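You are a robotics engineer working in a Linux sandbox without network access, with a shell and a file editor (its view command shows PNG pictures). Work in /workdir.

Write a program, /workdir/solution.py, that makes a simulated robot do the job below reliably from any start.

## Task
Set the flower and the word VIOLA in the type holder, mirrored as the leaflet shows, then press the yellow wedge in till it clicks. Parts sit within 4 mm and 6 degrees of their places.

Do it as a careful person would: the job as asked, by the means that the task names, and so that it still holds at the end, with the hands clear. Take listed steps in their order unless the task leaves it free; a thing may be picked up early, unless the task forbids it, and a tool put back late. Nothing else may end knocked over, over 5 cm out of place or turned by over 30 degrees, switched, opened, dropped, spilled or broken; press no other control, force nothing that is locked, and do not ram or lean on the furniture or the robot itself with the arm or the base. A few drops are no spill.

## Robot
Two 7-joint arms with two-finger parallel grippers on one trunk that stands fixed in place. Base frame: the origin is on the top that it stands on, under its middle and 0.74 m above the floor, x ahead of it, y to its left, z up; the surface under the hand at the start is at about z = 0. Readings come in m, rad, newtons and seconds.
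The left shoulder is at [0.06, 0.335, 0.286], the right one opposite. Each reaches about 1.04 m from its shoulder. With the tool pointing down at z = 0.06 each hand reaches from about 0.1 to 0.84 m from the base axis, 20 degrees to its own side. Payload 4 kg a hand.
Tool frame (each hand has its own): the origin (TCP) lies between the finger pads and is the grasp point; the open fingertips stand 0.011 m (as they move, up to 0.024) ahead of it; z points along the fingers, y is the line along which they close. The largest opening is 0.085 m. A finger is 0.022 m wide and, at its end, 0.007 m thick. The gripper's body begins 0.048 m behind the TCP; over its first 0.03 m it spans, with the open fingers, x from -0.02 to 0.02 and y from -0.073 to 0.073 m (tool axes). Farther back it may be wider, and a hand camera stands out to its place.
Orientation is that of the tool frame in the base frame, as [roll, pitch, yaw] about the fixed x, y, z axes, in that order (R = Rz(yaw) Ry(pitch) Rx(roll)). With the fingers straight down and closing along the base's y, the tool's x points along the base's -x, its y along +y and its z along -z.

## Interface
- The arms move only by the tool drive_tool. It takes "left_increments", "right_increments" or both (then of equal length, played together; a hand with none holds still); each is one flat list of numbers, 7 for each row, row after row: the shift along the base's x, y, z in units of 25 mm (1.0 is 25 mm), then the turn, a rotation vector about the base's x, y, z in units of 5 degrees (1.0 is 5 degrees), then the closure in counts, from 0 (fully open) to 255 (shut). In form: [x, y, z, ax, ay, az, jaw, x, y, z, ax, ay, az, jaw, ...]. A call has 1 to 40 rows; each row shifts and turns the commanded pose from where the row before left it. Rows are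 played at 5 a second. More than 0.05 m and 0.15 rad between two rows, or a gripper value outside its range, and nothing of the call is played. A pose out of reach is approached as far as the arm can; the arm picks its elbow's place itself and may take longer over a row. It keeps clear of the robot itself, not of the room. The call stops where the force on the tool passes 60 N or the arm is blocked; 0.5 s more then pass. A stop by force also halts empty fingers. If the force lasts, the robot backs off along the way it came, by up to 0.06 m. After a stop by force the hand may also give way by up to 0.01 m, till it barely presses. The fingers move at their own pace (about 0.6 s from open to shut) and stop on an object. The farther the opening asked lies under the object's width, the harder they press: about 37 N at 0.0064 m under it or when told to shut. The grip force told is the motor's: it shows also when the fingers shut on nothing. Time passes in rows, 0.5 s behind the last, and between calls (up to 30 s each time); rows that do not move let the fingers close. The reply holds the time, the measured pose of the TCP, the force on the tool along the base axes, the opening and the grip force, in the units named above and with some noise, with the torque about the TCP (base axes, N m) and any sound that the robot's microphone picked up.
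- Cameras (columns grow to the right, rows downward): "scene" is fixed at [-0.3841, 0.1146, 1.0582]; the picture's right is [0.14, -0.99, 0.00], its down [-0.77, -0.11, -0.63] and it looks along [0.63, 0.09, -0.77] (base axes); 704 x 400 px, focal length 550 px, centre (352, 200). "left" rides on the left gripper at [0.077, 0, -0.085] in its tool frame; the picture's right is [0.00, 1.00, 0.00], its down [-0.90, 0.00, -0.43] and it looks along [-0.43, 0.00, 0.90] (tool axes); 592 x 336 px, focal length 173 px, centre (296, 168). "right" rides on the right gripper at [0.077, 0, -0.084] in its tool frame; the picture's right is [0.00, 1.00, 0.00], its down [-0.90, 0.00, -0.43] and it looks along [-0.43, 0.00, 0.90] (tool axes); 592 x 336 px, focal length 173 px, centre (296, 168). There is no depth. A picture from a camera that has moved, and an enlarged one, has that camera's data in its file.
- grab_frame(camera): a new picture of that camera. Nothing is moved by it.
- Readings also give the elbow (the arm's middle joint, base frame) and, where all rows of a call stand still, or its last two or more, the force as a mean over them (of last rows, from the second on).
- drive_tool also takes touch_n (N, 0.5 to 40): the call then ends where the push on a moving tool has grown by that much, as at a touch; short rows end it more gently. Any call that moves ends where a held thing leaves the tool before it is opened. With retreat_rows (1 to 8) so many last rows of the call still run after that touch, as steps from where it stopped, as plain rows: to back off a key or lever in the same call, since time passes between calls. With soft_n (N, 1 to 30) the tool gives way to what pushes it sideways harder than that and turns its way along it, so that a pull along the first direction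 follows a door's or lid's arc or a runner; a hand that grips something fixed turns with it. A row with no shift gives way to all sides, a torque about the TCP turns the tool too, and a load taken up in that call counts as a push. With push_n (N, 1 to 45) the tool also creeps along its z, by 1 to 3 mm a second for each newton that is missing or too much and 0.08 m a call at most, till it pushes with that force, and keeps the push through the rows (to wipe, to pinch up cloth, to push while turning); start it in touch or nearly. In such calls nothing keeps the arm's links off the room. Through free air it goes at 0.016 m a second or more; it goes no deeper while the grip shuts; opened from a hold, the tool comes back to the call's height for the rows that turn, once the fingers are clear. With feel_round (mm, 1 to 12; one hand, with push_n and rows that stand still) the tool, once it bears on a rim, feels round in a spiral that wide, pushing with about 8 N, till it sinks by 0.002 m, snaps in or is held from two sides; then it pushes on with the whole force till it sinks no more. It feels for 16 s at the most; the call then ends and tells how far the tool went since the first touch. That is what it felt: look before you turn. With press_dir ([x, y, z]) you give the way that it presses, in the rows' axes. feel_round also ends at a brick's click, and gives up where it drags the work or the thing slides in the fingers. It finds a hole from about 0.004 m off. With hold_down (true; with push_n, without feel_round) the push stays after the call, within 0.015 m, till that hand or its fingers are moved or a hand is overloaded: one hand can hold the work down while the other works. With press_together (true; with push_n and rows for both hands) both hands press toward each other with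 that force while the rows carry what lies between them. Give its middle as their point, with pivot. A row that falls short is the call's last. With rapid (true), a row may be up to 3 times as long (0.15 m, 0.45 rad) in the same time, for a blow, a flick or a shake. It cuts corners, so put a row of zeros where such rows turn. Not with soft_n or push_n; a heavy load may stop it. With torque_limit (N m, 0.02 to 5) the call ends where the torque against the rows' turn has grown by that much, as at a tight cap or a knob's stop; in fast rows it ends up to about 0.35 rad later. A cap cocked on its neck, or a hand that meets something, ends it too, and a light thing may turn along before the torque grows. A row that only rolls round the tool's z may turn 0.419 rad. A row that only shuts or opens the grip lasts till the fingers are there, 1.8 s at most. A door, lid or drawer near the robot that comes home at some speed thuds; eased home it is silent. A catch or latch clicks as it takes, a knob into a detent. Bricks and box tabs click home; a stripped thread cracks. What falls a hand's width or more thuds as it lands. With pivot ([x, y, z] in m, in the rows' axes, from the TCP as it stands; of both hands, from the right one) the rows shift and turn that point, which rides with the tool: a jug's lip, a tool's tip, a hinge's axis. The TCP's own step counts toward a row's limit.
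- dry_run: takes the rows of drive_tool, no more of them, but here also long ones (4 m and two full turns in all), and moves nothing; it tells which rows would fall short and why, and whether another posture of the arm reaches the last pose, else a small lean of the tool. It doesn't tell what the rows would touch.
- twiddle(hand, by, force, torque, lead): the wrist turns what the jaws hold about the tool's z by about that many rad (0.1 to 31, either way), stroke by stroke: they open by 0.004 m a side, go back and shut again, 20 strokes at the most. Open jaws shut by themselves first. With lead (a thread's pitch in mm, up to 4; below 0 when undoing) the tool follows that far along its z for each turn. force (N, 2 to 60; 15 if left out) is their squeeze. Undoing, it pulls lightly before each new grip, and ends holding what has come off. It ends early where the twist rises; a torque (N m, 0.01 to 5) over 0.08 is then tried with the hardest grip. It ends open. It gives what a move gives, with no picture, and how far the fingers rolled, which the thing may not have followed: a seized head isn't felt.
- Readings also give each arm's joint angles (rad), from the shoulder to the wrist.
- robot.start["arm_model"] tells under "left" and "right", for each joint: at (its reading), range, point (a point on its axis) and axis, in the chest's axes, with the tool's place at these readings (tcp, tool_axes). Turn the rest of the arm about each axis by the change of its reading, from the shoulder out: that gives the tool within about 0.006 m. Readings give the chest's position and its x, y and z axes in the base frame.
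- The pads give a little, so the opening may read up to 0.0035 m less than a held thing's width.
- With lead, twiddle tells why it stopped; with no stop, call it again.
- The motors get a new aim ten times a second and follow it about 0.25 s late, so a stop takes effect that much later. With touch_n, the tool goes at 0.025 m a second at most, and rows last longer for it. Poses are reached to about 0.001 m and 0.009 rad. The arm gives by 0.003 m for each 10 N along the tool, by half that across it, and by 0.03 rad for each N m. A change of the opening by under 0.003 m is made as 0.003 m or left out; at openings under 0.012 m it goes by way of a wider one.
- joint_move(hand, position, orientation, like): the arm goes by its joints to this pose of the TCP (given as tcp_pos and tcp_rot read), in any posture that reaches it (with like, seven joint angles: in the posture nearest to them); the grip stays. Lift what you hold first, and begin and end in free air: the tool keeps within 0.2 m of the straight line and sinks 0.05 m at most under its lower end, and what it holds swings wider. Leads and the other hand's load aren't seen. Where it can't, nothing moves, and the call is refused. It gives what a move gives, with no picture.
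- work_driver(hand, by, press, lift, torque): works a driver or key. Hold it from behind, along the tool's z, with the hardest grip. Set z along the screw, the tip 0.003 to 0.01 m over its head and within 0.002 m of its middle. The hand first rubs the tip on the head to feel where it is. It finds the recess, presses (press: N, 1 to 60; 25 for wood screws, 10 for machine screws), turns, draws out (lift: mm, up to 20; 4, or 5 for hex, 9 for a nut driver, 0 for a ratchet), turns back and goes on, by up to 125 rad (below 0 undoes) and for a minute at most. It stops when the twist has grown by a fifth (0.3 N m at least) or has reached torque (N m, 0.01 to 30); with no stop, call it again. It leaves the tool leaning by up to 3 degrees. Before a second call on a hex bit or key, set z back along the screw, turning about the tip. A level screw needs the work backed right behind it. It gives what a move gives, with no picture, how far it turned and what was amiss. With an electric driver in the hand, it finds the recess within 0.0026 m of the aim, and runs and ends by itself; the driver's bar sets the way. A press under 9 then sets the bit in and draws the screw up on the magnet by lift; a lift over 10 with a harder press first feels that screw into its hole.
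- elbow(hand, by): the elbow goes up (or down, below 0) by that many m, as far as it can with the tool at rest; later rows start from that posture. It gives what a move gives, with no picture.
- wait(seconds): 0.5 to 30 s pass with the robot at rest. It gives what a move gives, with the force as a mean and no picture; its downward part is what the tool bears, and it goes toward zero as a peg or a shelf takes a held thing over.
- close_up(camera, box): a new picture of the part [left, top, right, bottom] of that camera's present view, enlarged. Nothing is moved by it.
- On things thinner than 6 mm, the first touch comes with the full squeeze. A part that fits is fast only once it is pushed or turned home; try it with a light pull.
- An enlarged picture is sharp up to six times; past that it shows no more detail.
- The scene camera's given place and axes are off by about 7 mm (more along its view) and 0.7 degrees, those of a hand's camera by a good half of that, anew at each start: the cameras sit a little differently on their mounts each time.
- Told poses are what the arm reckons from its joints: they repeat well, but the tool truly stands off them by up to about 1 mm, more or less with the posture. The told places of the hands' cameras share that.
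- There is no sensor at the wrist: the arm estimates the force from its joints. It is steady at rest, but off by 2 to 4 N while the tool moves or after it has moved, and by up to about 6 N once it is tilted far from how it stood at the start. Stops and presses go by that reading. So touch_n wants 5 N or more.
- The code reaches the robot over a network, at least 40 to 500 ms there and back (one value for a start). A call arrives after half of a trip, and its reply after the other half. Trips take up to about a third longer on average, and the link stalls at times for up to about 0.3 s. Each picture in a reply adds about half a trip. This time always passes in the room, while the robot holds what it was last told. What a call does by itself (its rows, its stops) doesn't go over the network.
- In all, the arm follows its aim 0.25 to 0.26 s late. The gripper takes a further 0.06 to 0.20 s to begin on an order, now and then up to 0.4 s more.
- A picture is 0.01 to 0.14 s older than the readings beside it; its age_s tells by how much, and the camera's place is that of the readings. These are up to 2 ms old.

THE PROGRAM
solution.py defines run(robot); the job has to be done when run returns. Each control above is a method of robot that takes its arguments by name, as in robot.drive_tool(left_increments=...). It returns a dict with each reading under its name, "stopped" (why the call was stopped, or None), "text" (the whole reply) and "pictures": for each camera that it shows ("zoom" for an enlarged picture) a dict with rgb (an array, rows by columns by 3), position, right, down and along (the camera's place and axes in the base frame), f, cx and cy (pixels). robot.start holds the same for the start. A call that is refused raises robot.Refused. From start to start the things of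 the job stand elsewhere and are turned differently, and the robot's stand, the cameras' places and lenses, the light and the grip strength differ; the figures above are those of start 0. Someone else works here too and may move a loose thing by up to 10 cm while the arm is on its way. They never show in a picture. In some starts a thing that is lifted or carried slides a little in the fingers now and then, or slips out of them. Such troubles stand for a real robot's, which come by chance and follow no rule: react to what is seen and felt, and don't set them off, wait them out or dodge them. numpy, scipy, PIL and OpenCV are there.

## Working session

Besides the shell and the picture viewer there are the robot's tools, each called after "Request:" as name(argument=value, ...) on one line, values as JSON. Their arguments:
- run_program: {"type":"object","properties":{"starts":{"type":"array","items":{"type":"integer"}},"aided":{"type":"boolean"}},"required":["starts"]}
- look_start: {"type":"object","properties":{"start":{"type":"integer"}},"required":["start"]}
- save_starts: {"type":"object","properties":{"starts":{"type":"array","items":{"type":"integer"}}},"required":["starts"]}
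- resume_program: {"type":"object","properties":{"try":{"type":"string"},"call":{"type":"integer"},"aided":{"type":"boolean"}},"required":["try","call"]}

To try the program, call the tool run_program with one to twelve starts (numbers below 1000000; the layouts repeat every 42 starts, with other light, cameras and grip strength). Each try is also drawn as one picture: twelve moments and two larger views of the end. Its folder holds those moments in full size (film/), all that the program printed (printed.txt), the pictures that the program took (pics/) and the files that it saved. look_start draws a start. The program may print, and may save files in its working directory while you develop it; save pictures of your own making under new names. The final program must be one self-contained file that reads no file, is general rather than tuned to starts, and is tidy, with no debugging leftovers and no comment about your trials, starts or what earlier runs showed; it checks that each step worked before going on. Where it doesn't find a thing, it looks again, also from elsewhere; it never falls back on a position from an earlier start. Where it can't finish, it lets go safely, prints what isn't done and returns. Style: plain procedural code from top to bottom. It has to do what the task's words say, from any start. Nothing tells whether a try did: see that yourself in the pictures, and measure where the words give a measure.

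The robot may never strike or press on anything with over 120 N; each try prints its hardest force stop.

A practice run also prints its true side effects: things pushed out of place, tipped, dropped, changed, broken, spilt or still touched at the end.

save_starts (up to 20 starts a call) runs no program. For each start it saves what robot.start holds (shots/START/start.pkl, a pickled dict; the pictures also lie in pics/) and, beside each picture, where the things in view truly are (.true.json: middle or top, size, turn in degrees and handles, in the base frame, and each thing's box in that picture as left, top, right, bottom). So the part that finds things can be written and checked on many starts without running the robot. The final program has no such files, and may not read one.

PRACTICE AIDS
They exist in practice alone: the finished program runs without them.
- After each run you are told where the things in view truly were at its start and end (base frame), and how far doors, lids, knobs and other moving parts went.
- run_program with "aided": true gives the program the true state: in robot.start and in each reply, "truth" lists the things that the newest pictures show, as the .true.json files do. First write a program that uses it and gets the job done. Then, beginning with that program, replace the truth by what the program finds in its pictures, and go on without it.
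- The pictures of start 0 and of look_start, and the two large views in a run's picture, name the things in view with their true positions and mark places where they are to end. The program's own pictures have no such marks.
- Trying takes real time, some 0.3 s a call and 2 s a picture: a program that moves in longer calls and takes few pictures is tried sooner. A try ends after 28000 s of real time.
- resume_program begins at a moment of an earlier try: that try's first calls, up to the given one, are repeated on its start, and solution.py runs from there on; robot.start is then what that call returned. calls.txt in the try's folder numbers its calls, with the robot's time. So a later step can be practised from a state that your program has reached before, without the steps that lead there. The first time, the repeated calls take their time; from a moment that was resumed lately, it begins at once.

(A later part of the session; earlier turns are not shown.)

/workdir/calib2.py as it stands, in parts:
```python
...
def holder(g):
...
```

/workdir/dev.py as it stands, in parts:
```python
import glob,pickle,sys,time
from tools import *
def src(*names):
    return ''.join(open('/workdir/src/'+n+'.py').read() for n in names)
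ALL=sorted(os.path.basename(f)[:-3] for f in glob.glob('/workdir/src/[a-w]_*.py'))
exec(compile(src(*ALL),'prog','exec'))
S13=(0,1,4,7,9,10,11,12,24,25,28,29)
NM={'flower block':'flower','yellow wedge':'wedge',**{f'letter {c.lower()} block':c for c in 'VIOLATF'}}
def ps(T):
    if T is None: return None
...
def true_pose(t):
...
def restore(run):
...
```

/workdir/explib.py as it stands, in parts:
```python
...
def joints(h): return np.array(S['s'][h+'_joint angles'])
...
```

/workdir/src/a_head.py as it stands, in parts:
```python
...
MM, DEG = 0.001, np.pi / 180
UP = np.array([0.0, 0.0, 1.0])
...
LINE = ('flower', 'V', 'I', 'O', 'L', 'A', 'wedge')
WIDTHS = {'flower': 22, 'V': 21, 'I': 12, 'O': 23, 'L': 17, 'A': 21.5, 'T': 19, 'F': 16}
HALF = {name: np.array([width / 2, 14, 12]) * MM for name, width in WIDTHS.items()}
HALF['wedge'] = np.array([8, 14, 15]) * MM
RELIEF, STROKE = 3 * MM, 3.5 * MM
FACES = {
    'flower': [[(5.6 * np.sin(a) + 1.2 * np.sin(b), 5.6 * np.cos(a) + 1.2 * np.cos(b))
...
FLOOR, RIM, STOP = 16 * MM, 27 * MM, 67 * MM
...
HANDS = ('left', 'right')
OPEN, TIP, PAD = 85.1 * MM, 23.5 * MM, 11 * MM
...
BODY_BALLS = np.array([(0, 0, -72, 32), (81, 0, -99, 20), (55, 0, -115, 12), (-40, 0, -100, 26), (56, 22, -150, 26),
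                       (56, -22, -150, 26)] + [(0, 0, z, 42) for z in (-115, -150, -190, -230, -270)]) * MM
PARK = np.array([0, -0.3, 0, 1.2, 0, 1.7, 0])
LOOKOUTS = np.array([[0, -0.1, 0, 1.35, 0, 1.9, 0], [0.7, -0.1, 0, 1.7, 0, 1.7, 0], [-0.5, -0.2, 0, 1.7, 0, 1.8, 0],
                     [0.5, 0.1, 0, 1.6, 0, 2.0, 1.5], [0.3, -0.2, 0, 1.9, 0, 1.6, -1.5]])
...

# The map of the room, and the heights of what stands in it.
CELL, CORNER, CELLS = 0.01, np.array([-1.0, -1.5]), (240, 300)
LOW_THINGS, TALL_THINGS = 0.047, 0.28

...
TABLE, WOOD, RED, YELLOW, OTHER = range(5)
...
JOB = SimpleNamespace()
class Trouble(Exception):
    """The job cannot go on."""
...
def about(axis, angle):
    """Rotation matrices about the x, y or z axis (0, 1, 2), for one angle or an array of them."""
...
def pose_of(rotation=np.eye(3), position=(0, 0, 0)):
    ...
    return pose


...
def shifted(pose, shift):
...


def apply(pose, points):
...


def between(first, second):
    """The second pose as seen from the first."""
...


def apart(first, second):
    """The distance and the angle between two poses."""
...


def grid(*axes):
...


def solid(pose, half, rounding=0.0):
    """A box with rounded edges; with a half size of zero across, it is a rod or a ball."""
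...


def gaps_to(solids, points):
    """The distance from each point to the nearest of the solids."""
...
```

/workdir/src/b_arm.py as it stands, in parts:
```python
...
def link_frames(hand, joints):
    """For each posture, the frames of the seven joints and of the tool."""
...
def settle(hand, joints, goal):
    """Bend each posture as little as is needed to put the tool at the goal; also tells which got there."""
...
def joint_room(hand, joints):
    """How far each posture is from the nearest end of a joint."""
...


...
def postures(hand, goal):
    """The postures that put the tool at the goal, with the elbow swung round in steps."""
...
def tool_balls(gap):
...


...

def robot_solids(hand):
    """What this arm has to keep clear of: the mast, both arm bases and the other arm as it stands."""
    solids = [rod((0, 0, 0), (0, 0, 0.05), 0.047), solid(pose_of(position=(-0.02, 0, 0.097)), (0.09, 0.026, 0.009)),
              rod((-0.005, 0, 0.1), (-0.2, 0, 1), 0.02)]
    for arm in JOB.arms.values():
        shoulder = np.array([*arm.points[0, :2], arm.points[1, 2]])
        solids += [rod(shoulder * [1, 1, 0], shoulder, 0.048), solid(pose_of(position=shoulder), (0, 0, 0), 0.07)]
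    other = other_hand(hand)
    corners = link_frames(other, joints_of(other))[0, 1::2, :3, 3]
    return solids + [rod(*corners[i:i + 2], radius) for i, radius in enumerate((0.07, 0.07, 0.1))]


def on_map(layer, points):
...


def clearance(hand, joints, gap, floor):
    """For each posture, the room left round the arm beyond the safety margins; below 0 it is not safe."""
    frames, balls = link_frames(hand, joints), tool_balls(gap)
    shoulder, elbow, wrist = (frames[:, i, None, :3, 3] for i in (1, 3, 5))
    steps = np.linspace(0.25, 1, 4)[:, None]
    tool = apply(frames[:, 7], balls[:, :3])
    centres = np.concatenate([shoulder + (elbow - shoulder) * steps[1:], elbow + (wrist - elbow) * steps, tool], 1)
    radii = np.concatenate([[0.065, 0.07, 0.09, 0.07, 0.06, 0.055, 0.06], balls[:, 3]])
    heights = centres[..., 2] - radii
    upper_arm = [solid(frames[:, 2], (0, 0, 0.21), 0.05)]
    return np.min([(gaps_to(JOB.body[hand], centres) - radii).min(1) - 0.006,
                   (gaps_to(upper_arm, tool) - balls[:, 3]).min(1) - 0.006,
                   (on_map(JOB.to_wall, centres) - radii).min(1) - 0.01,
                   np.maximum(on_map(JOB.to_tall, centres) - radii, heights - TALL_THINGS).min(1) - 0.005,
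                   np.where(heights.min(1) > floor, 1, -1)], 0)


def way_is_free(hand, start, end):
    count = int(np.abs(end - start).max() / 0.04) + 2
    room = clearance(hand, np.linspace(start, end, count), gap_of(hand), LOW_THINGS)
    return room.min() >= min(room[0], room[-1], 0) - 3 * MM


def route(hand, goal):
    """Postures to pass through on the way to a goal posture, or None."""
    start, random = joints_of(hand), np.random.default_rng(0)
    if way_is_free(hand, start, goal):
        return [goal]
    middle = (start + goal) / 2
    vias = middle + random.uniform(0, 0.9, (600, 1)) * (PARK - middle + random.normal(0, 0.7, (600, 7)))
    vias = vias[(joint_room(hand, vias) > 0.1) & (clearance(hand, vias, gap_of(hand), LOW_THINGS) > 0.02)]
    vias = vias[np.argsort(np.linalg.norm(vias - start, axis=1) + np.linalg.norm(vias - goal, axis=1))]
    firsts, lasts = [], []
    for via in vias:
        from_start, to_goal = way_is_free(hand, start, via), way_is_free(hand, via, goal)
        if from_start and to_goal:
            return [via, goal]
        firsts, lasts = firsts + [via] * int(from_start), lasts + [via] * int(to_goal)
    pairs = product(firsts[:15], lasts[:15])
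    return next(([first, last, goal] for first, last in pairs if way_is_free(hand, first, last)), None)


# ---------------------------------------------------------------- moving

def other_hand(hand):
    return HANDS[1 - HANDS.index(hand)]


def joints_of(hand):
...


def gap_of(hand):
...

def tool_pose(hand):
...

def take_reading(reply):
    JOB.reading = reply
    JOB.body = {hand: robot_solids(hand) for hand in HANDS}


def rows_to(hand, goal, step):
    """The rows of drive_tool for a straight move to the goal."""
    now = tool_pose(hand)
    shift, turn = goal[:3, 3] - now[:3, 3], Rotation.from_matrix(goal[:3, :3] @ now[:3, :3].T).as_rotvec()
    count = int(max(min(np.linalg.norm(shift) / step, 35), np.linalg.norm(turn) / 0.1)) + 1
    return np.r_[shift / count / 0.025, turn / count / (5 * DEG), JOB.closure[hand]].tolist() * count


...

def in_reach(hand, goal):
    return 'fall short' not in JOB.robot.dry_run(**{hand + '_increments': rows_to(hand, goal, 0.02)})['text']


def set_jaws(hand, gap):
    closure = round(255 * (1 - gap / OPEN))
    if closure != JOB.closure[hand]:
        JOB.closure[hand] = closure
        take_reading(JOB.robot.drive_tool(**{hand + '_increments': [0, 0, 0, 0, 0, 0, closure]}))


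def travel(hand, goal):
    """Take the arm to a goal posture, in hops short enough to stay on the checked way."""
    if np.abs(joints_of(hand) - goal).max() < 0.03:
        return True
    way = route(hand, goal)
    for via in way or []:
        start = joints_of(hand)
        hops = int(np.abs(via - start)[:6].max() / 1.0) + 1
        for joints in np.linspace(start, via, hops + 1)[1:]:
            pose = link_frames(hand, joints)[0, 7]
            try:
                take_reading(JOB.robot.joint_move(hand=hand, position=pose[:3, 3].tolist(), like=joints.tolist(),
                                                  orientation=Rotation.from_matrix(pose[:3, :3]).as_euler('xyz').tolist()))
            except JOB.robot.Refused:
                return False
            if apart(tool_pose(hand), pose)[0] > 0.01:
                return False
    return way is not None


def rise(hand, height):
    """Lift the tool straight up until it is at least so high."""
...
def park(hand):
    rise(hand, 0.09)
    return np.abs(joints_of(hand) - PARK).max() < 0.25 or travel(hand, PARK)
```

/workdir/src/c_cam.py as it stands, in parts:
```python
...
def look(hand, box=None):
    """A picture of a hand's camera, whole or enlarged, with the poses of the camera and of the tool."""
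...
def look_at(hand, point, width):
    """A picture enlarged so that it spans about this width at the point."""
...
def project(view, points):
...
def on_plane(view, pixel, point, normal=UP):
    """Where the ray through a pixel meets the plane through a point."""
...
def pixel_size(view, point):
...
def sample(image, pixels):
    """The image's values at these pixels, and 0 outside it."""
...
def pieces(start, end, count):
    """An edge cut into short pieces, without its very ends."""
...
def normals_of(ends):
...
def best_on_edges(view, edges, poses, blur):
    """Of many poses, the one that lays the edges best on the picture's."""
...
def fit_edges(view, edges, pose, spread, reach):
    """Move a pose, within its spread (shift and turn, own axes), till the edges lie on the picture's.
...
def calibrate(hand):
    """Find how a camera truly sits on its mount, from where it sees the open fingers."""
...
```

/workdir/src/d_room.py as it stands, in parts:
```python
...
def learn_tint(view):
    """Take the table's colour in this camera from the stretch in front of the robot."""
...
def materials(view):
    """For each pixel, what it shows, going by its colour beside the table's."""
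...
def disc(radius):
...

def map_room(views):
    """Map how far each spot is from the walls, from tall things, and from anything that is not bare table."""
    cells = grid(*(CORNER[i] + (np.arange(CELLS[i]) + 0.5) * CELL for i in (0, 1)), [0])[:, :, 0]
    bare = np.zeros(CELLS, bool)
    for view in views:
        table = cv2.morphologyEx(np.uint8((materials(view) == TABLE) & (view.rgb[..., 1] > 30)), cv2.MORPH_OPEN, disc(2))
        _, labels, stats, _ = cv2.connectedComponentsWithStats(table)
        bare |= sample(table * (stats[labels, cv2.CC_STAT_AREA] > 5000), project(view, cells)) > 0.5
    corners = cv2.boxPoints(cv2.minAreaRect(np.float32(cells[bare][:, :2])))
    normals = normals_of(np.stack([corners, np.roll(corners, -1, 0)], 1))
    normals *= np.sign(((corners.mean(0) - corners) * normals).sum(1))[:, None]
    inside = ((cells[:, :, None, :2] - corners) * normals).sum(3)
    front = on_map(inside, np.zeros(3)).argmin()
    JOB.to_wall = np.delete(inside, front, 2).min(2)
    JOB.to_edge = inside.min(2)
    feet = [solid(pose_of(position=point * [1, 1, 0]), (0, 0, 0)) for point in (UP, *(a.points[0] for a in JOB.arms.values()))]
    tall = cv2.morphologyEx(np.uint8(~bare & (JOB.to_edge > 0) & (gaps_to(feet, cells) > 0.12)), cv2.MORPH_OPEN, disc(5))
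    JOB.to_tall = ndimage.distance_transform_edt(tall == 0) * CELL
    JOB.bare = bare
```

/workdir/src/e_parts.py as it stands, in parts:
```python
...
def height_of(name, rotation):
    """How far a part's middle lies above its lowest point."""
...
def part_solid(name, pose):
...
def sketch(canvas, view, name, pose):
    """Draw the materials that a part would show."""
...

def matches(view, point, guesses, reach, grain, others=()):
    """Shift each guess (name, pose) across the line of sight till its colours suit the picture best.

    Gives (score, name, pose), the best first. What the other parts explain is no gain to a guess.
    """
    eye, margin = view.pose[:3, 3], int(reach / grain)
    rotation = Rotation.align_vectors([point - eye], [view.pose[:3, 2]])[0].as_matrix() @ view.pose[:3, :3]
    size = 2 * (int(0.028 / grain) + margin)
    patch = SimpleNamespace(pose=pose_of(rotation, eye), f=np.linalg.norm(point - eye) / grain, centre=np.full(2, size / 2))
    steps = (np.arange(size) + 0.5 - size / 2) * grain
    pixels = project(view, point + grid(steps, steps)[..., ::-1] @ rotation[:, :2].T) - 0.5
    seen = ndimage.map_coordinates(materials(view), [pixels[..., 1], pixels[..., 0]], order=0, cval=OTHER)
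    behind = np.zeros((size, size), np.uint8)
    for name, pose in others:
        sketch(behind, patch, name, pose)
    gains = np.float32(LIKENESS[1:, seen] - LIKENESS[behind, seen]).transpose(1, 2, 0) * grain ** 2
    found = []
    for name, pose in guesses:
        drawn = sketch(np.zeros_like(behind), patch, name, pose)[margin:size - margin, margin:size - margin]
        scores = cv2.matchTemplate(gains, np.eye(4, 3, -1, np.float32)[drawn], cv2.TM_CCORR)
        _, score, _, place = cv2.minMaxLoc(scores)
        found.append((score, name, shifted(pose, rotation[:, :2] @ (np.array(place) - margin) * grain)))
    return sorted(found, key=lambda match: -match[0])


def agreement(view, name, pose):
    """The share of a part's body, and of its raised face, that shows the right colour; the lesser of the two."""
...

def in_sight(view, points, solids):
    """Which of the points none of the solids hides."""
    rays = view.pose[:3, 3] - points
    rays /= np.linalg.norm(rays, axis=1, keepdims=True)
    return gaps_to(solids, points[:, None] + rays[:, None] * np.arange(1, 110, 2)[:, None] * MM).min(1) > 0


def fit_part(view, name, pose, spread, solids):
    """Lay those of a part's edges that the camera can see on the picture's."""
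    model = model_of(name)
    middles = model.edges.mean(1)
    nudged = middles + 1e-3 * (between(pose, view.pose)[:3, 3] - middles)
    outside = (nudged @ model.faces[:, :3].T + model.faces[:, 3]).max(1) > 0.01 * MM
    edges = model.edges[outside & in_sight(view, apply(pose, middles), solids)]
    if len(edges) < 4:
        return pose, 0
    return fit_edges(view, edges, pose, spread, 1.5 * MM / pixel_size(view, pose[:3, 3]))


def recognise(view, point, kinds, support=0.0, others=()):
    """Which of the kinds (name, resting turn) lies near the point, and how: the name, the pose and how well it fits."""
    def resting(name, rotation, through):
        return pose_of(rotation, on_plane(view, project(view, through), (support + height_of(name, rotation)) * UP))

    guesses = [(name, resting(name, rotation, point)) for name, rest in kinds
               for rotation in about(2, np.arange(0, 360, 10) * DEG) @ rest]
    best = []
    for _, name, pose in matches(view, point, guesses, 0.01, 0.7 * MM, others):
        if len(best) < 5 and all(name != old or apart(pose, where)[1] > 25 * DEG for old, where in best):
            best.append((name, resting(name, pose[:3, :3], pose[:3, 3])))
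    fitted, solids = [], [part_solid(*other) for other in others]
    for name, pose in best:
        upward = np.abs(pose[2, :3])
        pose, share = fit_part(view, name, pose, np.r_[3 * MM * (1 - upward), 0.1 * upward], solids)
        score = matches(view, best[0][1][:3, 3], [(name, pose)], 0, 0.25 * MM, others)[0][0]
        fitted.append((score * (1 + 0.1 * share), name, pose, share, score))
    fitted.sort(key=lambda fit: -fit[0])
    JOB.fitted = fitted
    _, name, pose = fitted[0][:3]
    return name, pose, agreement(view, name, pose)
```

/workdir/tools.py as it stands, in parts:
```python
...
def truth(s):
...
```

```bash
cd /workdir && python3 - <<'EOF'
p='/workdir/src/a_head.py'; s=open(p).read()
s=s.replace("""RELIEF, STROKE = 3 * MM, 3.5 * MM
""","""REVERSIBLE = ('I', 'O', 'wedge')
RELIEF, STROKE = 3 * MM, 3.5 * MM
""")
s=s.replace("""# The map of the room,""","""# Handling: the height of the look before each descent, the play of the open jaws, the gap left when lowering a block.
HOVER, PLAY, STANDOFF = 80 * MM, 9 * MM, 3 * MM

# The map of the room,""")
s=s.replace("LOW_THINGS, TALL_THINGS = 0.047, 0.28","LOW_THINGS, TALL_THINGS = 0.066, 0.28")
open(p,'w').write(s)

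p='/workdir/src/b_arm.py'; s=open(p).read()
s=s.replace('''def robot_solids(hand):
    """What this arm has to keep clear of: the mast, both arm bases and the other arm as it stands."""''','''def robot_solids(other, joints):
    """What an arm has to keep clear of: the mast, both arm bases and the other arm in this posture."""''')
s=s.replace('''    other = other_hand(hand)
    corners = link_frames(other, joints_of(other))[0, 1::2, :3, 3]''','''    corners = link_frames(other, joints)[0, 1::2, :3, 3]''')
s=s.replace("def clearance(hand, joints, gap, floor):","def clearance(hand, joints, gap, floor, robot):")
s=s.replace("gaps_to(JOB.body[hand], centres)","gaps_to(robot, centres)")
a=s.index("def way_is_free"); b=s.index("# ---------------------------------------------------------------- moving")
s=s[:a]+'''def route(hand, goal):
    """Postures to pass through on the way to a goal posture, or None."""
    def room(joints):
        return clearance(hand, joints, gap_of(hand), LOW_THINGS, robot)

    def free(first, last):
        way = room(np.linspace(first, last, int(np.abs(last - first).max() / 0.04) + 2))
        return way.min() >= min(way[0], 0) - 3 * MM

    start, robot = joints_of(hand), robot_solids(other_hand(hand), joints_of(other_hand(hand)))
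    if free(start, goal):
        return [goal]
    middle, random = (start + goal) / 2, np.random.default_rng(0)
    vias = middle + random.uniform(0, 0.9, (600, 1)) * (PARK - middle + random.normal(0, 0.7, (600, 7)))
    vias = vias[(joint_room(hand, vias) > 0.1) & (room(vias) > 0.02)]
    firsts, lasts = [], []
    for via in vias[np.argsort(np.linalg.norm(vias - start, axis=1) + np.linalg.norm(vias - goal, axis=1))]:
        from_start, to_goal = free(start, via), free(via, goal)
        if from_start and to_goal:
            return [via, goal]
        firsts, lasts = firsts + [via] * int(from_start), lasts + [via] * int(to_goal)
    return next(([first, last, goal] for first, last in product(firsts[:15], lasts[:15]) if free(first, last)), None)


'''+s[b:]
a=s.index("def take_reading"); b=s.index("def in_reach")
s=s[:a]+'''def note_move(hand, reply, goal):
    """Keep the readings after a move, and the pose that the next rows start from; tells how far the goal still is."""
    JOB.reading = reply
    JOB.clicked |= 'snap' in reply['text'] or 'heard: click' in reply['text']
    miss = apart(tool_pose(hand), goal)[0]
    JOB.aims[hand] = tool_pose(hand) if reply['stopped'] or miss > 4 * MM else goal
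    return miss


def rows_to(hand, goal, step):
    """The rows of drive_tool for a straight move to the goal."""
    now = JOB.aims[hand]
    shift, turn = goal[:3, 3] - now[:3, 3], Rotation.from_matrix(goal[:3, :3] @ now[:3, :3].T).as_rotvec()
    count = int(max(min(np.linalg.norm(shift) / step, 35), np.linalg.norm(turn) / 0.1)) + 1
    return np.r_[shift / count / 0.025, turn / count / (5 * DEG), JOB.closure[hand]].tolist() * count


def drive(hand, goal, step=0.02, **options):
    """Move the tool straight to the goal; tells how far from it the tool stopped."""
    return note_move(hand, JOB.robot.drive_tool(**{hand + '_increments': rows_to(hand, goal, step)}, **options), goal)


'''+s[b:]
s=s.replace("take_reading(JOB.robot.drive_tool(**{hand + '_increments': [0, 0, 0, 0, 0, 0, closure]}))","note_move(hand, JOB.robot.drive_tool(**{hand + '_increments': [0, 0, 0, 0, 0, 0, closure]}), JOB.aims[hand])")
s=s.replace('''                take_reading(JOB.robot.joint_move(hand=hand, position=pose[:3, 3].tolist(), like=joints.tolist(),
                                                  orientation=Rotation.from_matrix(pose[:3, :3]).as_euler('xyz').tolist()))
            except JOB.robot.Refused:
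                return False
            if apart(tool_pose(hand), pose)[0] > 0.01:
                return False''','''                reply = JOB.robot.joint_move(hand=hand, position=pose[:3, 3].tolist(), like=joints.tolist(),
                                             orientation=Rotation.from_matrix(pose[:3, :3]).as_euler('xyz').tolist())
            except JOB.robot.Refused:
                return False
            if note_move(hand, reply, pose) > 0.01 or reply['stopped']:
                return False''')
s=s.replace('''    now = tool_pose(hand)
    if now[2, 3] < height - 2 * MM:
        drive(hand, shifted(now, (height - now[2, 3]) * UP), 0.03)''','''    now = JOB.aims[hand]
    if now[2, 3] < height - 2 * MM:
        drive(hand, shifted(now, (height - now[2, 3]) * UP))''')
s=s.replace("rise(hand, 0.09)","rise(hand, 0.1)")
open(p,'w').write(s)

p='/workdir/src/d_room.py'; s=open(p).read()
a=s.index("def map_room")
s=s[:a]+'''def bare_table(view):
    """The wide stretches of table in a picture."""
    table = cv2.morphologyEx(np.uint8((materials(view) == TABLE) & (view.rgb[..., 1] > 30)), cv2.MORPH_OPEN, disc(2))
    _, labels, stats, _ = cv2.connectedComponentsWithStats(table)
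    return table * (stats[labels, cv2.CC_STAT_AREA] > 5000)


def map_room(views):
    """Map how far each spot is from the table's edges, the walls, tall things and things of any kind.

    The table's edge nearest to the robot is open; the others count as walls. Wide patches where no
    view shows the table count as tall things.
    """
    cells = grid(*(CORNER[i] + (np.arange(CELLS[i]) + 0.5) * CELL for i in (0, 1)), [0])[:, :, 0]
    bare = np.any([sample(bare_table(view), project(view, cells)) > 0.5 for view in views], 0)
    corners = cv2.boxPoints(cv2.minAreaRect(np.float32(cells[bare][:, :2])))
    normals = normals_of(np.stack([corners, np.roll(corners, -1, 0)], 1))
    normals *= np.sign(((corners.mean(0) - corners) * normals).sum(1))[:, None]
    inside = ((cells[:, :, None, :2] - corners) * normals).sum(3)
    JOB.to_edge = inside.min(2)
    JOB.to_wall = np.delete(inside, on_map(inside, np.zeros(3)).argmin(), 2).min(2)
    feet = [solid(pose_of(position=arm.points[0] * [1, 1, 0]), (0, 0, 0), 0.12) for arm in JOB.arms.values()]
    hidden = np.uint8(~bare & (JOB.to_edge > 0) & (gaps_to(feet + [solid(pose_of(), (0, 0, 0), 0.12)], cells) > 0))
    tall = hidden & cv2.dilate(cv2.erode(hidden, disc(5)), disc(8))
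    JOB.to_tall = ndimage.distance_transform_edt(tall == 0) * CELL
    JOB.to_thing = ndimage.distance_transform_edt(bare) * CELL
'''
open(p,'w').write(s)

p='/workdir/src/e_parts.py'; s=open(p).read()
a=s.index("def recognise")
s=s[:a]+'''def recognise(view, point, kinds, support):
    """Which of the kinds (name, resting turn) lies near the point at this height, and how: (score, name, pose)."""
    def resting(name, rotation, through):
        return pose_of(rotation, on_plane(view, project(view, through), (support + height_of(name, rotation)) * UP))

    guesses = [(name, resting(name, rotation, point)) for name, rest in kinds
               for rotation in about(2, np.arange(0, 360, 10) * DEG) @ rest]
    best = []
    for _, name, pose in matches(view, point, guesses, 12 * MM, 0.7 * MM):
        if len(best) < 5 and all(name != old or apart(pose, where)[1] > 25 * DEG for old, where in best):
            best.append((name, resting(name, pose[:3, :3], pose[:3, 3])))
    fitted = []
    for name, pose in best:
        upward = np.abs(pose[2, :3])
        pose, share = fit_part(view, name, pose, np.r_[3 * MM * (1 - upward), 0.1 * upward])
        score = matches(view, best[0][1][:3, 3], [(name, pose)], 0, 0.25 * MM)[0][0]
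        fitted.append((score * (1 + 0.1 * share), name, pose))
    return max(fitted, key=lambda fit: fit[0])
'''
s=s.replace("def matches(view, point, guesses, reach, grain, others=()):","def matches(view, point, guesses, reach, grain):")
s=s.replace("What the other parts explain is no gain to a guess.","What the known parts explain is no gain to a guess.")
s=s.replace('''    behind = np.zeros((size, size), np.uint8)
    for name, pose in others:
        sketch(behind, patch, name, pose)
''','''    behind = sketch_known(np.zeros((size, size), np.uint8), patch)
''')
s=s.replace('''def matches(''','''def known_parts():
    """The parts whose places are known, loose or set."""
    return [*JOB.places.items(), *((name, JOB.holder @ pose) for name, pose in JOB.set.items())]


def sketch_known(canvas, view):
    """Draw the brass stop and the known parts, the nearest last."""
    if JOB.holder is not None:
        brass = apply(JOB.holder, grid((STOP, 80 * MM), (-15 * MM, 15 * MM), (FLOOR, RIM)).reshape(-1, 3))
        cv2.fillPoly(canvas, [cv2.convexHull(np.int32(project(view, brass)))], YELLOW)
    for name, pose in sorted(known_parts(), key=lambda part: -apart(view.pose, part[1])[0]):
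        if between(view.pose, pose)[2, 3] > 0.04:
            sketch(canvas, view, name, pose)
    return canvas


def matches(''')
s=s.replace('''def in_sight(view, points, solids):
    """Which of the points none of the solids hides."""
''','''def in_sight(view, points, solids):
    """Which of the points are hidden neither by the solids nor by the known parts or the fingers."""
    gap = gap_of(view.hand)
    solids = solids + [part_solid(*part) for part in known_parts()]
    solids += [solid(view.tool @ pose_of(position=(0, side * (gap / 2 + 8 * MM), 4 * MM)), (PAD, 7 * MM, 19 * MM))
               for side in (-1, 1)]
    solids += [solid(view.tool @ pose_of(position=(0, 0, -0.07)), (0.02, gap / 2 + 0.04, 0.055))]
''')
s=s.replace("def fit_part(view, name, pose, spread, solids):","def fit_part(view, name, pose, spread):")
s=s.replace("in_sight(view, apply(pose, middles), solids)]","in_sight(view, apply(pose, middles), holder_solids())]")
open(p,'w').write(s)
EOF
cat > src/f_holder.py <<'EOF'
# ---------------------------------------------------------------- finding the holder

def holder_solids(margin=0.0):
    """The holder's plate and its four walls."""
    boxes = [((0, 0, 7.5), (100, 35, 7.5)), ((0, 19.5, 21), (79, 4, 5.5)), ((0, -19.5, 21), (79, 4, 5.5)),
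             ((73.5, 0, 21), (5.5, 15, 5.5)), ((-73.5, 0, 21), (5.5, 15, 5.5))]
    return [] if JOB.holder is None else [
        solid(JOB.holder @ pose_of(position=np.array(middle) * MM), np.array(half) * MM, margin) for middle, half in boxes]


def holder_edges():
    """The upper edges of the holder's walls, brass stop and plate."""
    along = [(-100, 100, 23.7, 27, 12), (-85, 85, 15.7, 27, 10), (68, 79.3, 14.6, 27, 1), (-125, 125, 35, 15.5, 12)]
    across = [(68, 17, 27, 4), (79.3, 17, 27, 4), (-68.9, 17, 27, 3), (-79.3, 26, 27, 4), (100, 42, 15.5, 5), (-100, 42, 15.5, 5)]
    return np.concatenate([pieces((x0, side * y, z), (x1, side * y, z), count) for x0, x1, y, z, count in along for side in (-1, 1)]
                          + [pieces((x, -y, z), (x, y, z), count) for x, y, z, count in across]) * MM


def fit_holder(view, shift, turn, solids=()):
    """Lay the holder on a picture's edges, up to this shift and turn from where it was; tells whether it fits."""
    edges, start = holder_edges(), pose_of(about(2, np.arctan2(JOB.holder[1, 0], JOB.holder[0, 0])), JOB.holder[:3, 3] * [1, 1, 0])
    edges = edges[in_sight(view, apply(start, edges.mean(1)) + 0.3 * MM * UP, holder_solids() + list(solids))]
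    steps, size = np.arange(-shift, shift + 1e-6, 1 * MM), pixel_size(view, start[:3, 3])
    turns = about(2, np.arange(-turn, turn + 1e-6, 1 * DEG))
    trials = start @ pose_of(turns[:, None], grid(steps, steps, [0]).reshape(-1, 3)).reshape(-1, 4, 4)
    rough = best_on_edges(view, edges, trials, max(0.8 * MM / size, 1))
    pose, share = fit_edges(view, edges, rough, np.array([2, 2, 1, 4, 4, 20]) * MM, 1.5 * MM / size)
    JOB.share = share
    if share > 0.45:
        JOB.holder = pose
    return share > 0.45


def find_holder(view):
    """Seek the holder in a wide picture as a dark bar on the table, then measure it in an enlarged one."""
    step = 5 * MM
    spots = grid(np.arange(-0.1, 0.8, step), np.arange(-0.8, 0.8, step), [FLOOR])[:, :, 0]
    pixels = project(view, spots)
    on_table = sample(materials(view) == TABLE, pixels) * (on_map(JOB.to_tall, spots) > 0)
    light = np.log(sample(view.rgb[..., 1], pixels) + 6)
    around = cv2.GaussianBlur(light * on_table, (0, 0), 10) / (cv2.GaussianBlur(on_table, (0, 0), 10) + 1e-3)
    dark = np.float32(np.clip(around - light, -0.4, 0.4) * on_table)
    offsets, yaws = grid(*[np.arange(-24, 25) * step] * 2, [0])[:, :, 0], np.arange(0, 180, 4) * DEG
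    scores = np.array([cv2.filter2D(dark, -1, np.float32((np.abs(offsets @ about(2, yaw)) < (0.1, 0.036, 1)).all(2)))
                       for yaw in yaws])
    which, row, column = np.unravel_index(scores.argmax(), scores.shape)
    before, JOB.holder = JOB.holder, pose_of(about(2, yaws[which]), spots[row, column] * [1, 1, 0])
    close = look_at(view.hand, JOB.holder[:3, 3], 0.38)
    fit_holder(close, 12 * MM, 6 * DEG)
    ends = JOB.holder @ pose_of(about(2, np.array([0, np.pi])))
    brass = sample(materials(close) == YELLOW, project(close, apply(ends, grid((71, 77), (-10, 0, 10), [27]).reshape(-1, 3) * MM)))
    dot = sample(close.rgb.min(2) > 1.5 * np.median(close.rgb.min(2)), project(close, apply(ends, grid((88, 91), (-2, 2), [17]).reshape(-1, 3) * MM)))
    marks = brass.mean(1) + dot.mean(1)
    JOB.marks = marks
    JOB.holder = ends[marks.argmax()]
    if abs(marks[0] - marks[1]) < 0.5 or not fit_holder(close, 3 * MM, 1 * DEG):
        JOB.holder = before
        return False
    return True
EOF
cat > src/g_search.py <<'EOF'
# ---------------------------------------------------------------- finding the parts

def resting_turns():
    """The ways to lie on the table: upright, on each of the four sides, upside down."""
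    return [np.eye(3), about(1, -90 * DEG), about(0, 90 * DEG), about(0, np.pi), about(1, 90 * DEG), about(0, -90 * DEG)]


def strangers(view):
    """Where a picture shows wood or yellow that no known part accounts for: (point, whether yellow)."""
    size = view.pose[2, 3] / view.f
    seen = materials(view)
    known = cv2.dilate(sketch_known(np.zeros(seen.shape, np.uint8), view), disc(int(4 * MM / size) + 1))
    rest = cv2.morphologyEx(np.uint8(np.isin(seen, (WOOD, RED, YELLOW)) & (known == 0)), cv2.MORPH_OPEN, disc(int(3 * MM / size)))
    _, labels, stats, middles = cv2.connectedComponentsWithStats(rest)
    beside_table = np.unique(labels[cv2.dilate(bare_table(view), disc(int(5 * MM / size) + 3)) > 0])
    found = []
    for label in sorted(beside_table[beside_table > 0], key=lambda label: -stats[label, cv2.CC_STAT_AREA]):
        blob = labels == label
        depth = cv2.distanceTransform(np.uint8(blob), cv2.DIST_L2, 3)
        core = np.argwhere(depth >= 0.7 * depth.max())[:, ::-1]
        pixel = core[np.linalg.norm(core - middles[label], axis=1).argmin()] + 0.5
        point = on_plane(view, pixel, 13 * MM * UP)
        slant = abs(between(view.pose, pose_of(position=point))[2, 3]) / np.linalg.norm(point - view.pose[:3, 3])
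        area = blob.sum() * pixel_size(view, point) ** 2 * slant / MM ** 2
        if 120 < area < 5000 and pixel_size(view, point) > 0 and on_map(JOB.to_edge, point) > 0.02 and on_map(JOB.to_tall, point) > 0:
            found.append((point, np.mean(seen[blob] == YELLOW) > 0.4))
    return found


def support_under(point):
    """The height of what a part at this point rests on."""
    x, y, _ = np.abs(apply(np.linalg.inv(JOB.holder), point)[0]) / MM
    return FLOOR if x < 62 and y < 5 else RIM if x < 80 and y < 24 else FLOOR if x < 100 and y < 35 else 0


def identify(view, point, yellow):
    """Note which part lies at a point of a close picture, if any does."""
    blocks, turns = [name for name in WIDTHS if name not in JOB.set], resting_turns()
    rounds = [[('wedge', turn) for turn in turns[:4]]] if yellow else [
        [(name, turns[0]) for name in blocks], [(name, turn) for name in blocks if name not in JOB.places for turn in turns[1:]]]
    supports = {support_under(on_plane(view, project(view, point), (height + 13 * MM) * UP) + shift)
                for height in (0, RIM) for shift in grid(*[(-8 * MM, 0, 8 * MM)] * 2, [0]).reshape(-1, 3)}
    for kinds in filter(None, rounds):
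        fits = [(*recognise(view, point, kinds, support), support) for support in supports]
        fits = [fit for fit in fits if support_under(fit[2][:3, 3]) == fit[3]]
        if fits:
            _, name, pose, _ = max(fits, key=lambda fit: fit[0])
            if agreement(view, name, pose) > 0.55:
                JOB.places[name] = pose
                return True
    return False


def identify_round(view, middle, radius):
    """Note all unknown parts that a close picture shows round a point."""
    tried = []
    for _ in range(8):
        fresh = [(point, yellow) for point, yellow in strangers(view) if np.linalg.norm(point - middle) < radius
                 and all(np.linalg.norm(point - old) > 8 * MM for old in tried)]
        if not fresh:
            return
        tried.append(fresh[0][0])
        identify(view, *fresh[0])


def scan(view, wanted=lambda point: True):
    """Look closely at each thing in a wide picture that is not yet accounted for."""
    for point, _ in strangers(view):
        if wanted(point) and apart(JOB.holder, pose_of(position=point))[0] < 0.7:
            identify_round(look_at(view.hand, point, 0.14), point, 0.04)


def lookouts():
    """Take the hands to one lookout after the other, and give a wide picture from each."""
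    for posture, hand in product(LOOKOUTS, HANDS):
        if park(other_hand(hand)) and travel(hand, posture):
            yield look(hand)


def survey():
    """Calibrate the cameras, map the room, and find the holder and the parts."""
    for hand in HANDS:
        rise(hand, 0.36)
    views = []
    for hand in HANDS + HANDS:
        park(hand)
    for hand in HANDS:
        calibrated = calibrate(hand)
        views.append(look(hand))
        if not travel(hand, LOOKOUTS[0]) or not (calibrated or calibrate(hand)):
            raise Trouble(f'the {hand} camera cannot be calibrated')
        views.append(look(hand))
        learn_tint(views[-1])
    map_room(views)
    views = views[1::2]
    if not any(find_holder(view) for view in views) and not any(find_holder(view) for view in lookouts()):
        raise Trouble('the type holder is not to be seen')
    for view in views:
        if apart(view.tool, tool_pose(view.hand))[0] < 0.01:
            scan(view, lambda point: view.hand == 'right' or point[1] > 0)


def search(name, hand):
    """Find a part whose place is not known: from where the hand is, then from the lookouts."""
    if name not in JOB.places and hand:
        scan(look(hand))
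    views = lookouts()
    while name not in JOB.places:
        view = next(views, None)
        if view is None:
            raise Trouble(f'the {name} is not to be seen')
        scan(view)
EOF
cat > src/h_plan.py <<'EOF'
# ---------------------------------------------------------------- planning a move

def slot_of(name):
    """Where a part is to end, in the holder's frame; the wedge goes into the middle of what is left."""
    face = STOP - sum(2 * HALF[other][0] for other in LINE[:LINE.index(name)])
    return pose_of(position=((face - STOP) / 2 if name == 'wedge' else face - HALF[name][0], 0, FLOOR + HALF[name][2]))


def twins(name, pose):
    """The poses that look the same as this one."""
    return [pose, pose @ pose_of(about(2, np.pi))] if name in REVERSIBLE else [pose]


def turns_needed(pose):
    """How many quarter turns a part is from standing upright."""
    return round(1 - pose[2, 2])


@lru_cache(maxsize=None)
def grips_of(name):
    """The ways to hold a part, each with the tool's pose in the part's frame.

    The pads stay clear of any face that the part may rest on. In a grip that is to set the part,
    they also stay above the holder's walls and off the neighbour.
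    """
    half, grips = HALF[name], []
    for across, angle, flip in product((1, 0), np.arange(0, 360, 10) * DEG, (0, np.pi)):
        rotation = about(2, (1 - across) * np.pi / 2) @ about(1, angle) @ about(2, flip)
        tip, (sin, _, cos) = 6 * MM * rotation[:, 2], rotation[:, 2] * [1, 1, -1]
        for down in np.vstack([np.eye(3), -np.eye(3)]):
            if down @ rotation[:, 2] > np.cos(51 * DEG):
                tip -= down * max(tip @ down + PAD * abs(down @ rotation[:, 0]) + 2 * MM - abs(down @ half), 0)
        sets = across == 1 and cos > np.cos(31 * DEG)
        if sets:
            overhang = PAD * cos + 11.5 * MM * max(-sin, 0) / cos
            tip = np.array([0 if name == LINE[0] else min(half[0] - 1 * MM - overhang, 0), 0, 12.5 * MM + PAD * abs(sin) - half[2]])
        pose = pose_of(rotation, tip - TIP * rotation[:, 2])
        pad = apply(pose, grid(np.arange(-10.5, 11), [0], np.arange(-10, 23)).reshape(-1, 3) * MM)
        area = (np.abs(pad) < half).all(1).sum()
        if area > 35:
            grips.append(SimpleNamespace(pose=pose, width=2 * half[across], sets=sets, cost=max(130 - area, 0) / 80))
    return grips


def suits(grip, pose):
    """Whether a grip comes from above, with level jaws, when the part lies so."""
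    _, sideways, upward = pose[2, :3] @ grip.pose[:3, :3]
    return abs(sideways) < 0.1 and -upward > np.cos(51.5 * DEG)


def obstacles(name):
    return [part_solid(*part) for part in known_parts() if part[0] != name] + holder_solids(-1.5 * MM)


def finger_room(name, tool, gap):
    """How near the gripper comes to other things on its way straight down to a pose."""
    balls = tool_balls(gap)
    centres = apply(tool, balls[:, :3]) + np.arange(0, 0.04, 0.006)[:, None, None] * UP
    return (gaps_to(obstacles(name), centres) - balls[:, 3]).min()


def stance(hand, name, pose, grip):
    """The postures, with their costs, from which a hand can come straight down on a part; or None."""
    low, gap = pose @ grip.pose, grip.width + PLAY
    if any(hand == who and apart(low, where) < (5 * MM, 0) and apart(low, where)[1] < 5 * DEG for who, where in JOB.barred):
        return None
    room = finger_room(name, low, gap)
    high = postures(hand, shifted(low, HOVER * UP)) if room > 1.5 * MM and apply(low, BODY_BALLS[1:, :3])[:, 2].min() > 0.035 else []
    if len(high) == 0:
        return None
    down, there = settle(hand, settle(hand, high, shifted(low, HOVER / 2 * UP))[0], low)
    both = np.vstack([high, down])
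    slack = joint_room(hand, both).reshape(2, -1).min(0)
    free = clearance(hand, both, gap, -1, JOB.parked[other_hand(hand)]).reshape(2, -1).min(0)
    good = there & (slack > 0.06) & (free > 0) & (np.abs(down - high).max(1) < 0.6)
    lean = np.arccos(np.clip(-low[2, 2], -1, 1)) * (1.5 if low[2, 0] < 0 else 1)
    shoulder, elbow = link_frames(hand, down)[:, (1, 3), 2, 3].T
    costs = (4 * np.maximum(0.3 - slack, 0) + 30 * np.maximum(0.03 - free, 0) - 2 * (elbow - shoulder - 0.42)
             + lean + grip.cost + 150 * max(6 * MM - room, 0) * (not (grip.sets and pose[2, 3] > 0.025)))
    return SimpleNamespace(hand=hand, grip=grip, pose=pose, joints=high[good], costs=costs[good]) if good.any() else None


def link(pick, drop):
    """The cheapest move made of a stance to take a part and one to put it down."""
    costs = ((pick.costs + 0.1 * np.abs(pick.joints - joints_of(pick.hand)).sum(1))[:, None] + drop.costs
             + 0.15 * np.abs(pick.joints[:, None] - drop.joints).sum(2))
    i, j = np.unravel_index(costs.argmin(), costs.shape)
    return SimpleNamespace(hand=pick.hand, grip=pick.grip, start=pick.pose, goal=drop.pose, first=pick.joints[i],
                           second=drop.joints[j], cost=costs[i, j], sets=False)


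def picks(name, pose, wanted):
    """The stances for taking a part, with the hands and grips that are wanted."""
    for hand, grip, twin in product(HANDS, grips_of(name), twins(name, pose)):
        if suits(grip, twin) and wanted(hand, grip):
            yield from filter(None, [stance(hand, name, twin, grip)])


def righter_rests(grip, pose):
    return [turn for turn in resting_turns() if turns_needed(turn) < turns_needed(pose) and suits(grip, turn)]


def free_spots(name, near):
    """Spots of bare table with room all round, the handiest first."""
    spots = grid(np.arange(0.2, 0.61, 0.05), np.arange(-0.5, 0.51, 0.05), [0]).reshape(-1, 3)
    room = np.min([gaps_to(obstacles(name), spots), on_map(JOB.to_thing, spots) + 0.03, on_map(JOB.to_tall, spots) - 0.05,
                   on_map(JOB.to_edge, spots)], 0)
    detour = np.linalg.norm(spots - near, axis=1) + np.linalg.norm(spots - JOB.holder[:3, 3], axis=1)
    return spots[room > 0.07][np.argsort((detour + 2 * np.abs(spots[:, 0] - 0.38))[room > 0.07])]


def drops(name, pick, rests, spot):
    """The moves that take a part to a spot of the table, resting in one of the given ways."""
    for rest, yaw in product(rests, np.arange(0, 360, 30) * DEG):
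        pose = pose_of(about(2, yaw) @ rest, spot + height_of(name, rest) * UP)
        drop = stance(pick.hand, name, pose, pick.grip)
        if drop:
            yield link(pick, drop)


def plan(name):
    """The next move of a part: to its slot if that can be done, else to a spot from where it can go on."""
    def useful(pose):
        if turns_needed(pose):
            return picks(name, pose, lambda hand, grip: righter_rests(grip, pose))
        return picks(name, pose, lambda hand, grip: seats.get((hand, id(grip))))

    start, slot = JOB.places[name], JOB.holder @ slot_of(name)
    seats = {(hand, id(grip)): stance(hand, name, slot, grip) for hand in HANDS for grip in grips_of(name) if grip.sets}
    if not any(seats.values()):
        raise Trouble(f'the place of the {name} is out of reach')
    ways = list(useful(start))
    if ways and not turns_needed(start):
        move = min((link(pick, seats[pick.hand, id(pick.grip)]) for pick in ways), key=lambda move: move.cost)
        move.sets = True
        return move
    for ways in (ways, picks(name, start, lambda hand, grip: True)):
        ways = sorted(ways, key=lambda pick: pick.costs.min())[:4]
        for spot in free_spots(name, start[:3, 3])[:24:2]:
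            moves = [move for pick in ways for move in drops(name, pick, righter_rests(pick.grip, start) or [
                turn for turn in resting_turns() if turn[2] @ pick.pose[2, :3] > 0.9], spot)]
            for move in sorted(moves, key=lambda move: move.cost)[:12]:
                if any(pick.costs.min() < 2 + turns_needed(move.goal) for pick in useful(move.goal)):
                    return move
    raise Trouble(f'the {name} is out of reach')
EOF
cat > t6.py <<'EOF'
from t3 import *
# offline: holder finding and part finding on the logged survey pictures
for s in S13:
    L=restore(f'013_start{s}'); JOB.tints={}; JOB.holder=None; JOB.places={}; JOB.set={}
    V=[v for v in L if v.f<200]; learn_tint(V[1]); learn_tint(V[3]); map_room(V); T=truth(s); th=true_pose(T['type holder'])
    hv=[v for v in L if getattr(v,'what','')=='type holder'][0]
    o=f'{s}'
    for v in V[1::2]:
        def fake(hand,point,width):
            global o
            o+=' seed'+str((between(th,JOB.holder)[:2,3]*1000).round().tolist())+'%.0f'%(apart(th,JOB.holder)[1]/DEG); return hv
        import dev; dev.look_at=fake
        t=time.time(); ok=find_holder(v); o+=f' {ok} {ps(between(th,JOB.holder)) if ok else ""} {JOB.share:.2f} {JOB.marks.round(1)} t{time.time()-t:.1f}'
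    print(o)
    for v in V[1::2]:
        P=strangers(v); C=np.array([true_pose(T[n])[:3,3] for n in NM]); D=np.linalg.norm(np.array([p for p,y in P])[:,None]-C,axis=2)
        print('   ',v.hand,len(P),'missed',[NM[n] for n,d in zip(NM,D.min(0)) if d>0.015],'max %.0f'%(1000*D.min(0)[D.min(0)<.015].max()),'extra',[p[:2].round(2).tolist() for (p,y),d in zip(P,D.min(1)) if d>0.015],'yellow',[NM[list(NM)[d.argmin()]] for (p,y),d in zip(P,D) if y and d.min()<.015])
EOF
python3 t6.py
```

```text
0 seed[-5.0, 5.0]180 True (-2.5 2.5 0.8|0.0 0.2 0.6) 0.55 [0. 2.] t0.5 seed[2.0, 11.0]180 True (-2.5 2.5 0.8|0.0 0.2 0.6) 0.55 [0. 2.] t0.4
    left 10 missed [] max 6 extra [[-0.27, -0.23]] yellow ['wedge']
    right 12 missed [] max 6 extra [[-0.24, -0.18], [-0.28, -0.1], [-0.31, -0.22]] yellow ['wedge']
1 seed[7.0, -3.0]1 True (2.9 -2.1 0.2|-0.1 -0.2 -0.3) 0.80 [2. 0.] t0.4 seed[1.0, -11.0]1 True (2.9 -2.1 0.2|-0.1 -0.2 -0.3) 0.80 [2. 0.] t0.4
    left 10 missed [] max 7 extra [[-0.28, -0.25]] yellow ['wedge']
    right 12 missed [] max 6 extra [[-0.22, -0.18], [-0.31, -0.1], [-0.3, -0.22]] yellow ['wedge']
4 seed[-10.0, 19.0]180 True (-1.2 10.7 -1.9|-0.3 0.2 -0.2) 0.78 [0.  0.7] t0.4 seed[6.0, 11.0]180 True (-0.9 3.1 -2.2|0.3 0.2 -0.2) 0.81 [0. 2.] t0.4
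    left 11 missed [] max 9 extra [[0.11, -0.6], [0.03, -0.54]] yellow ['wedge']
    right 12 missed [] max 7 extra [[0.1, -0.55], [0.09, -0.64], [0.03, -0.52]] yellow ['wedge']
7 seed[6.0, -17.0]1 True (2.4 -10.0 0.1|0.3 0.0 0.3) 0.75 [0.7 0. ] t0.4 seed[-9.0, -23.0]3 True (2.4 -10.0 0.1|0.3 0.0 0.3) 0.75 [0.7 0. ] t0.4
    left 10 missed [] max 8 extra [[-0.27, -0.23]] yellow ['wedge']
    right 13 missed [] max 8 extra [[-0.22, -0.18], [-0.28, -0.09], [-0.3, -0.22], [0.25, 0.39]] yellow ['wedge']
9 seed[-12.0, 9.0]178 True (0.4 1.9 -0.4|0.1 -0.1 -0.5) 0.96 [0. 2.] t0.4 seed[7.0, 5.0]178 True (0.4 1.9 -0.4|0.1 -0.1 -0.5) 0.96 [0. 2.] t0.4
    left 11 missed [] max 10 extra [[0.1, -0.67], [0.01, -0.65]] yellow ['wedge']
    right 12 missed [] max 10 extra [[0.1, -0.75], [0.09, -0.64], [-0.01, -0.64]] yellow ['wedge']
10 seed[20.0, 11.0]178 False  0.93 [0.  0.1] t0.4 seed[14.0, -11.0]178 False  0.93 [0.  0.1] t0.4
    left 12 missed [] max 6 extra [[0.16, -0.61], [0.06, -0.58], [0.16, 0.12]] yellow ['wedge']
    right 13 missed [] max 10 extra [[0.15, -0.7], [0.15, -0.61], [0.05, -0.6], [0.15, 0.13]] yellow ['wedge']
11 seed[-15.0, 17.0]178 False  0.67 [0.  0.3] t0.4 seed[5.0, 2.0]178 True (-1.0 11.8 -0.6|-0.4 0.2 0.0) 0.75 [0.  0.7] t0.4
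    left 10 missed [] max 10 extra [[0.11, -0.56]] yellow ['wedge']
    right 12 missed ['V', 'T'] max 6 extra [[0.1, -0.5], [0.09, -0.59], [0.17, 0.41], [0.03, -0.47], [0.17, 0.11]] yellow ['wedge']
12 seed[-13.0, 12.0]178 True (1.5 3.3 -2.1|0.1 0.3 -0.3) 0.85 [0. 2.] t0.4 seed[8.0, 4.0]178 True (1.5 3.3 -2.1|0.1 0.3 -0.3) 0.85 [0. 2.] t0.4
    left 11 missed [] max 7 extra [[0.11, -0.61], [0.03, -0.54]] yellow ['wedge']
    right 12 missed [] max 6 extra [[0.09, -0.55], [0.09, -0.65], [-0.01, -0.54]] yellow ['wedge']
24 seed[-1.0, 7.0]179 True (1.2 0.6 -1.5|-0.0 0.1 -0.1) 0.66 [0. 2.] t0.4 seed[10.0, 16.0]179 False  0.41 [0. 0.] t0.4
    left 10 missed [] max 5 extra [[-0.23, -0.2]] yellow ['wedge']
    right 11 missed ['V', 'L'] max 7 extra [[0.28, 0.42], [-0.22, -0.16], [-0.29, -0.12], [-0.3, -0.22]] yellow ['wedge']
25 seed[-9.0, -15.0]2 True (-3.3 -8.5 -1.7|-0.0 0.2 0.2) 0.65 [0.7 0. ] t0.4 seed[-7.0, 5.0]2 True (-3.2 -0.6 -1.5|0.1 0.2 0.2) 0.87 [2. 0.] t0.4
    left 11 missed [] max 6 extra [[0.02, -0.73], [0.11, -0.72]] yellow ['wedge']
    right 12 missed [] max 7 extra [[0.1, -0.85], [0.1, -0.75], [-0.0, -0.75]] yellow ['wedge']
28 seed[-12.0, 5.0]178 True (0.1 9.8 -2.6|0.1 0.1 0.4) 0.82 [0.  0.7] t0.4 seed[4.0, 3.0]178 True (0.2 9.8 -2.7|0.1 0.1 0.4) 0.83 [0.  0.7] t0.4Traceback (most recent call last):
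  File "/workdir/t6.py", line 16, in <module>
    P=strangers(v); C=np.array([true_pose(T[n])[:3,3] for n in NM]); D=np.linalg.norm(np.array([p for p,y in P])[:,None]-C,axis=2)
                                          ~^^^
KeyError: 'letter t block'
```

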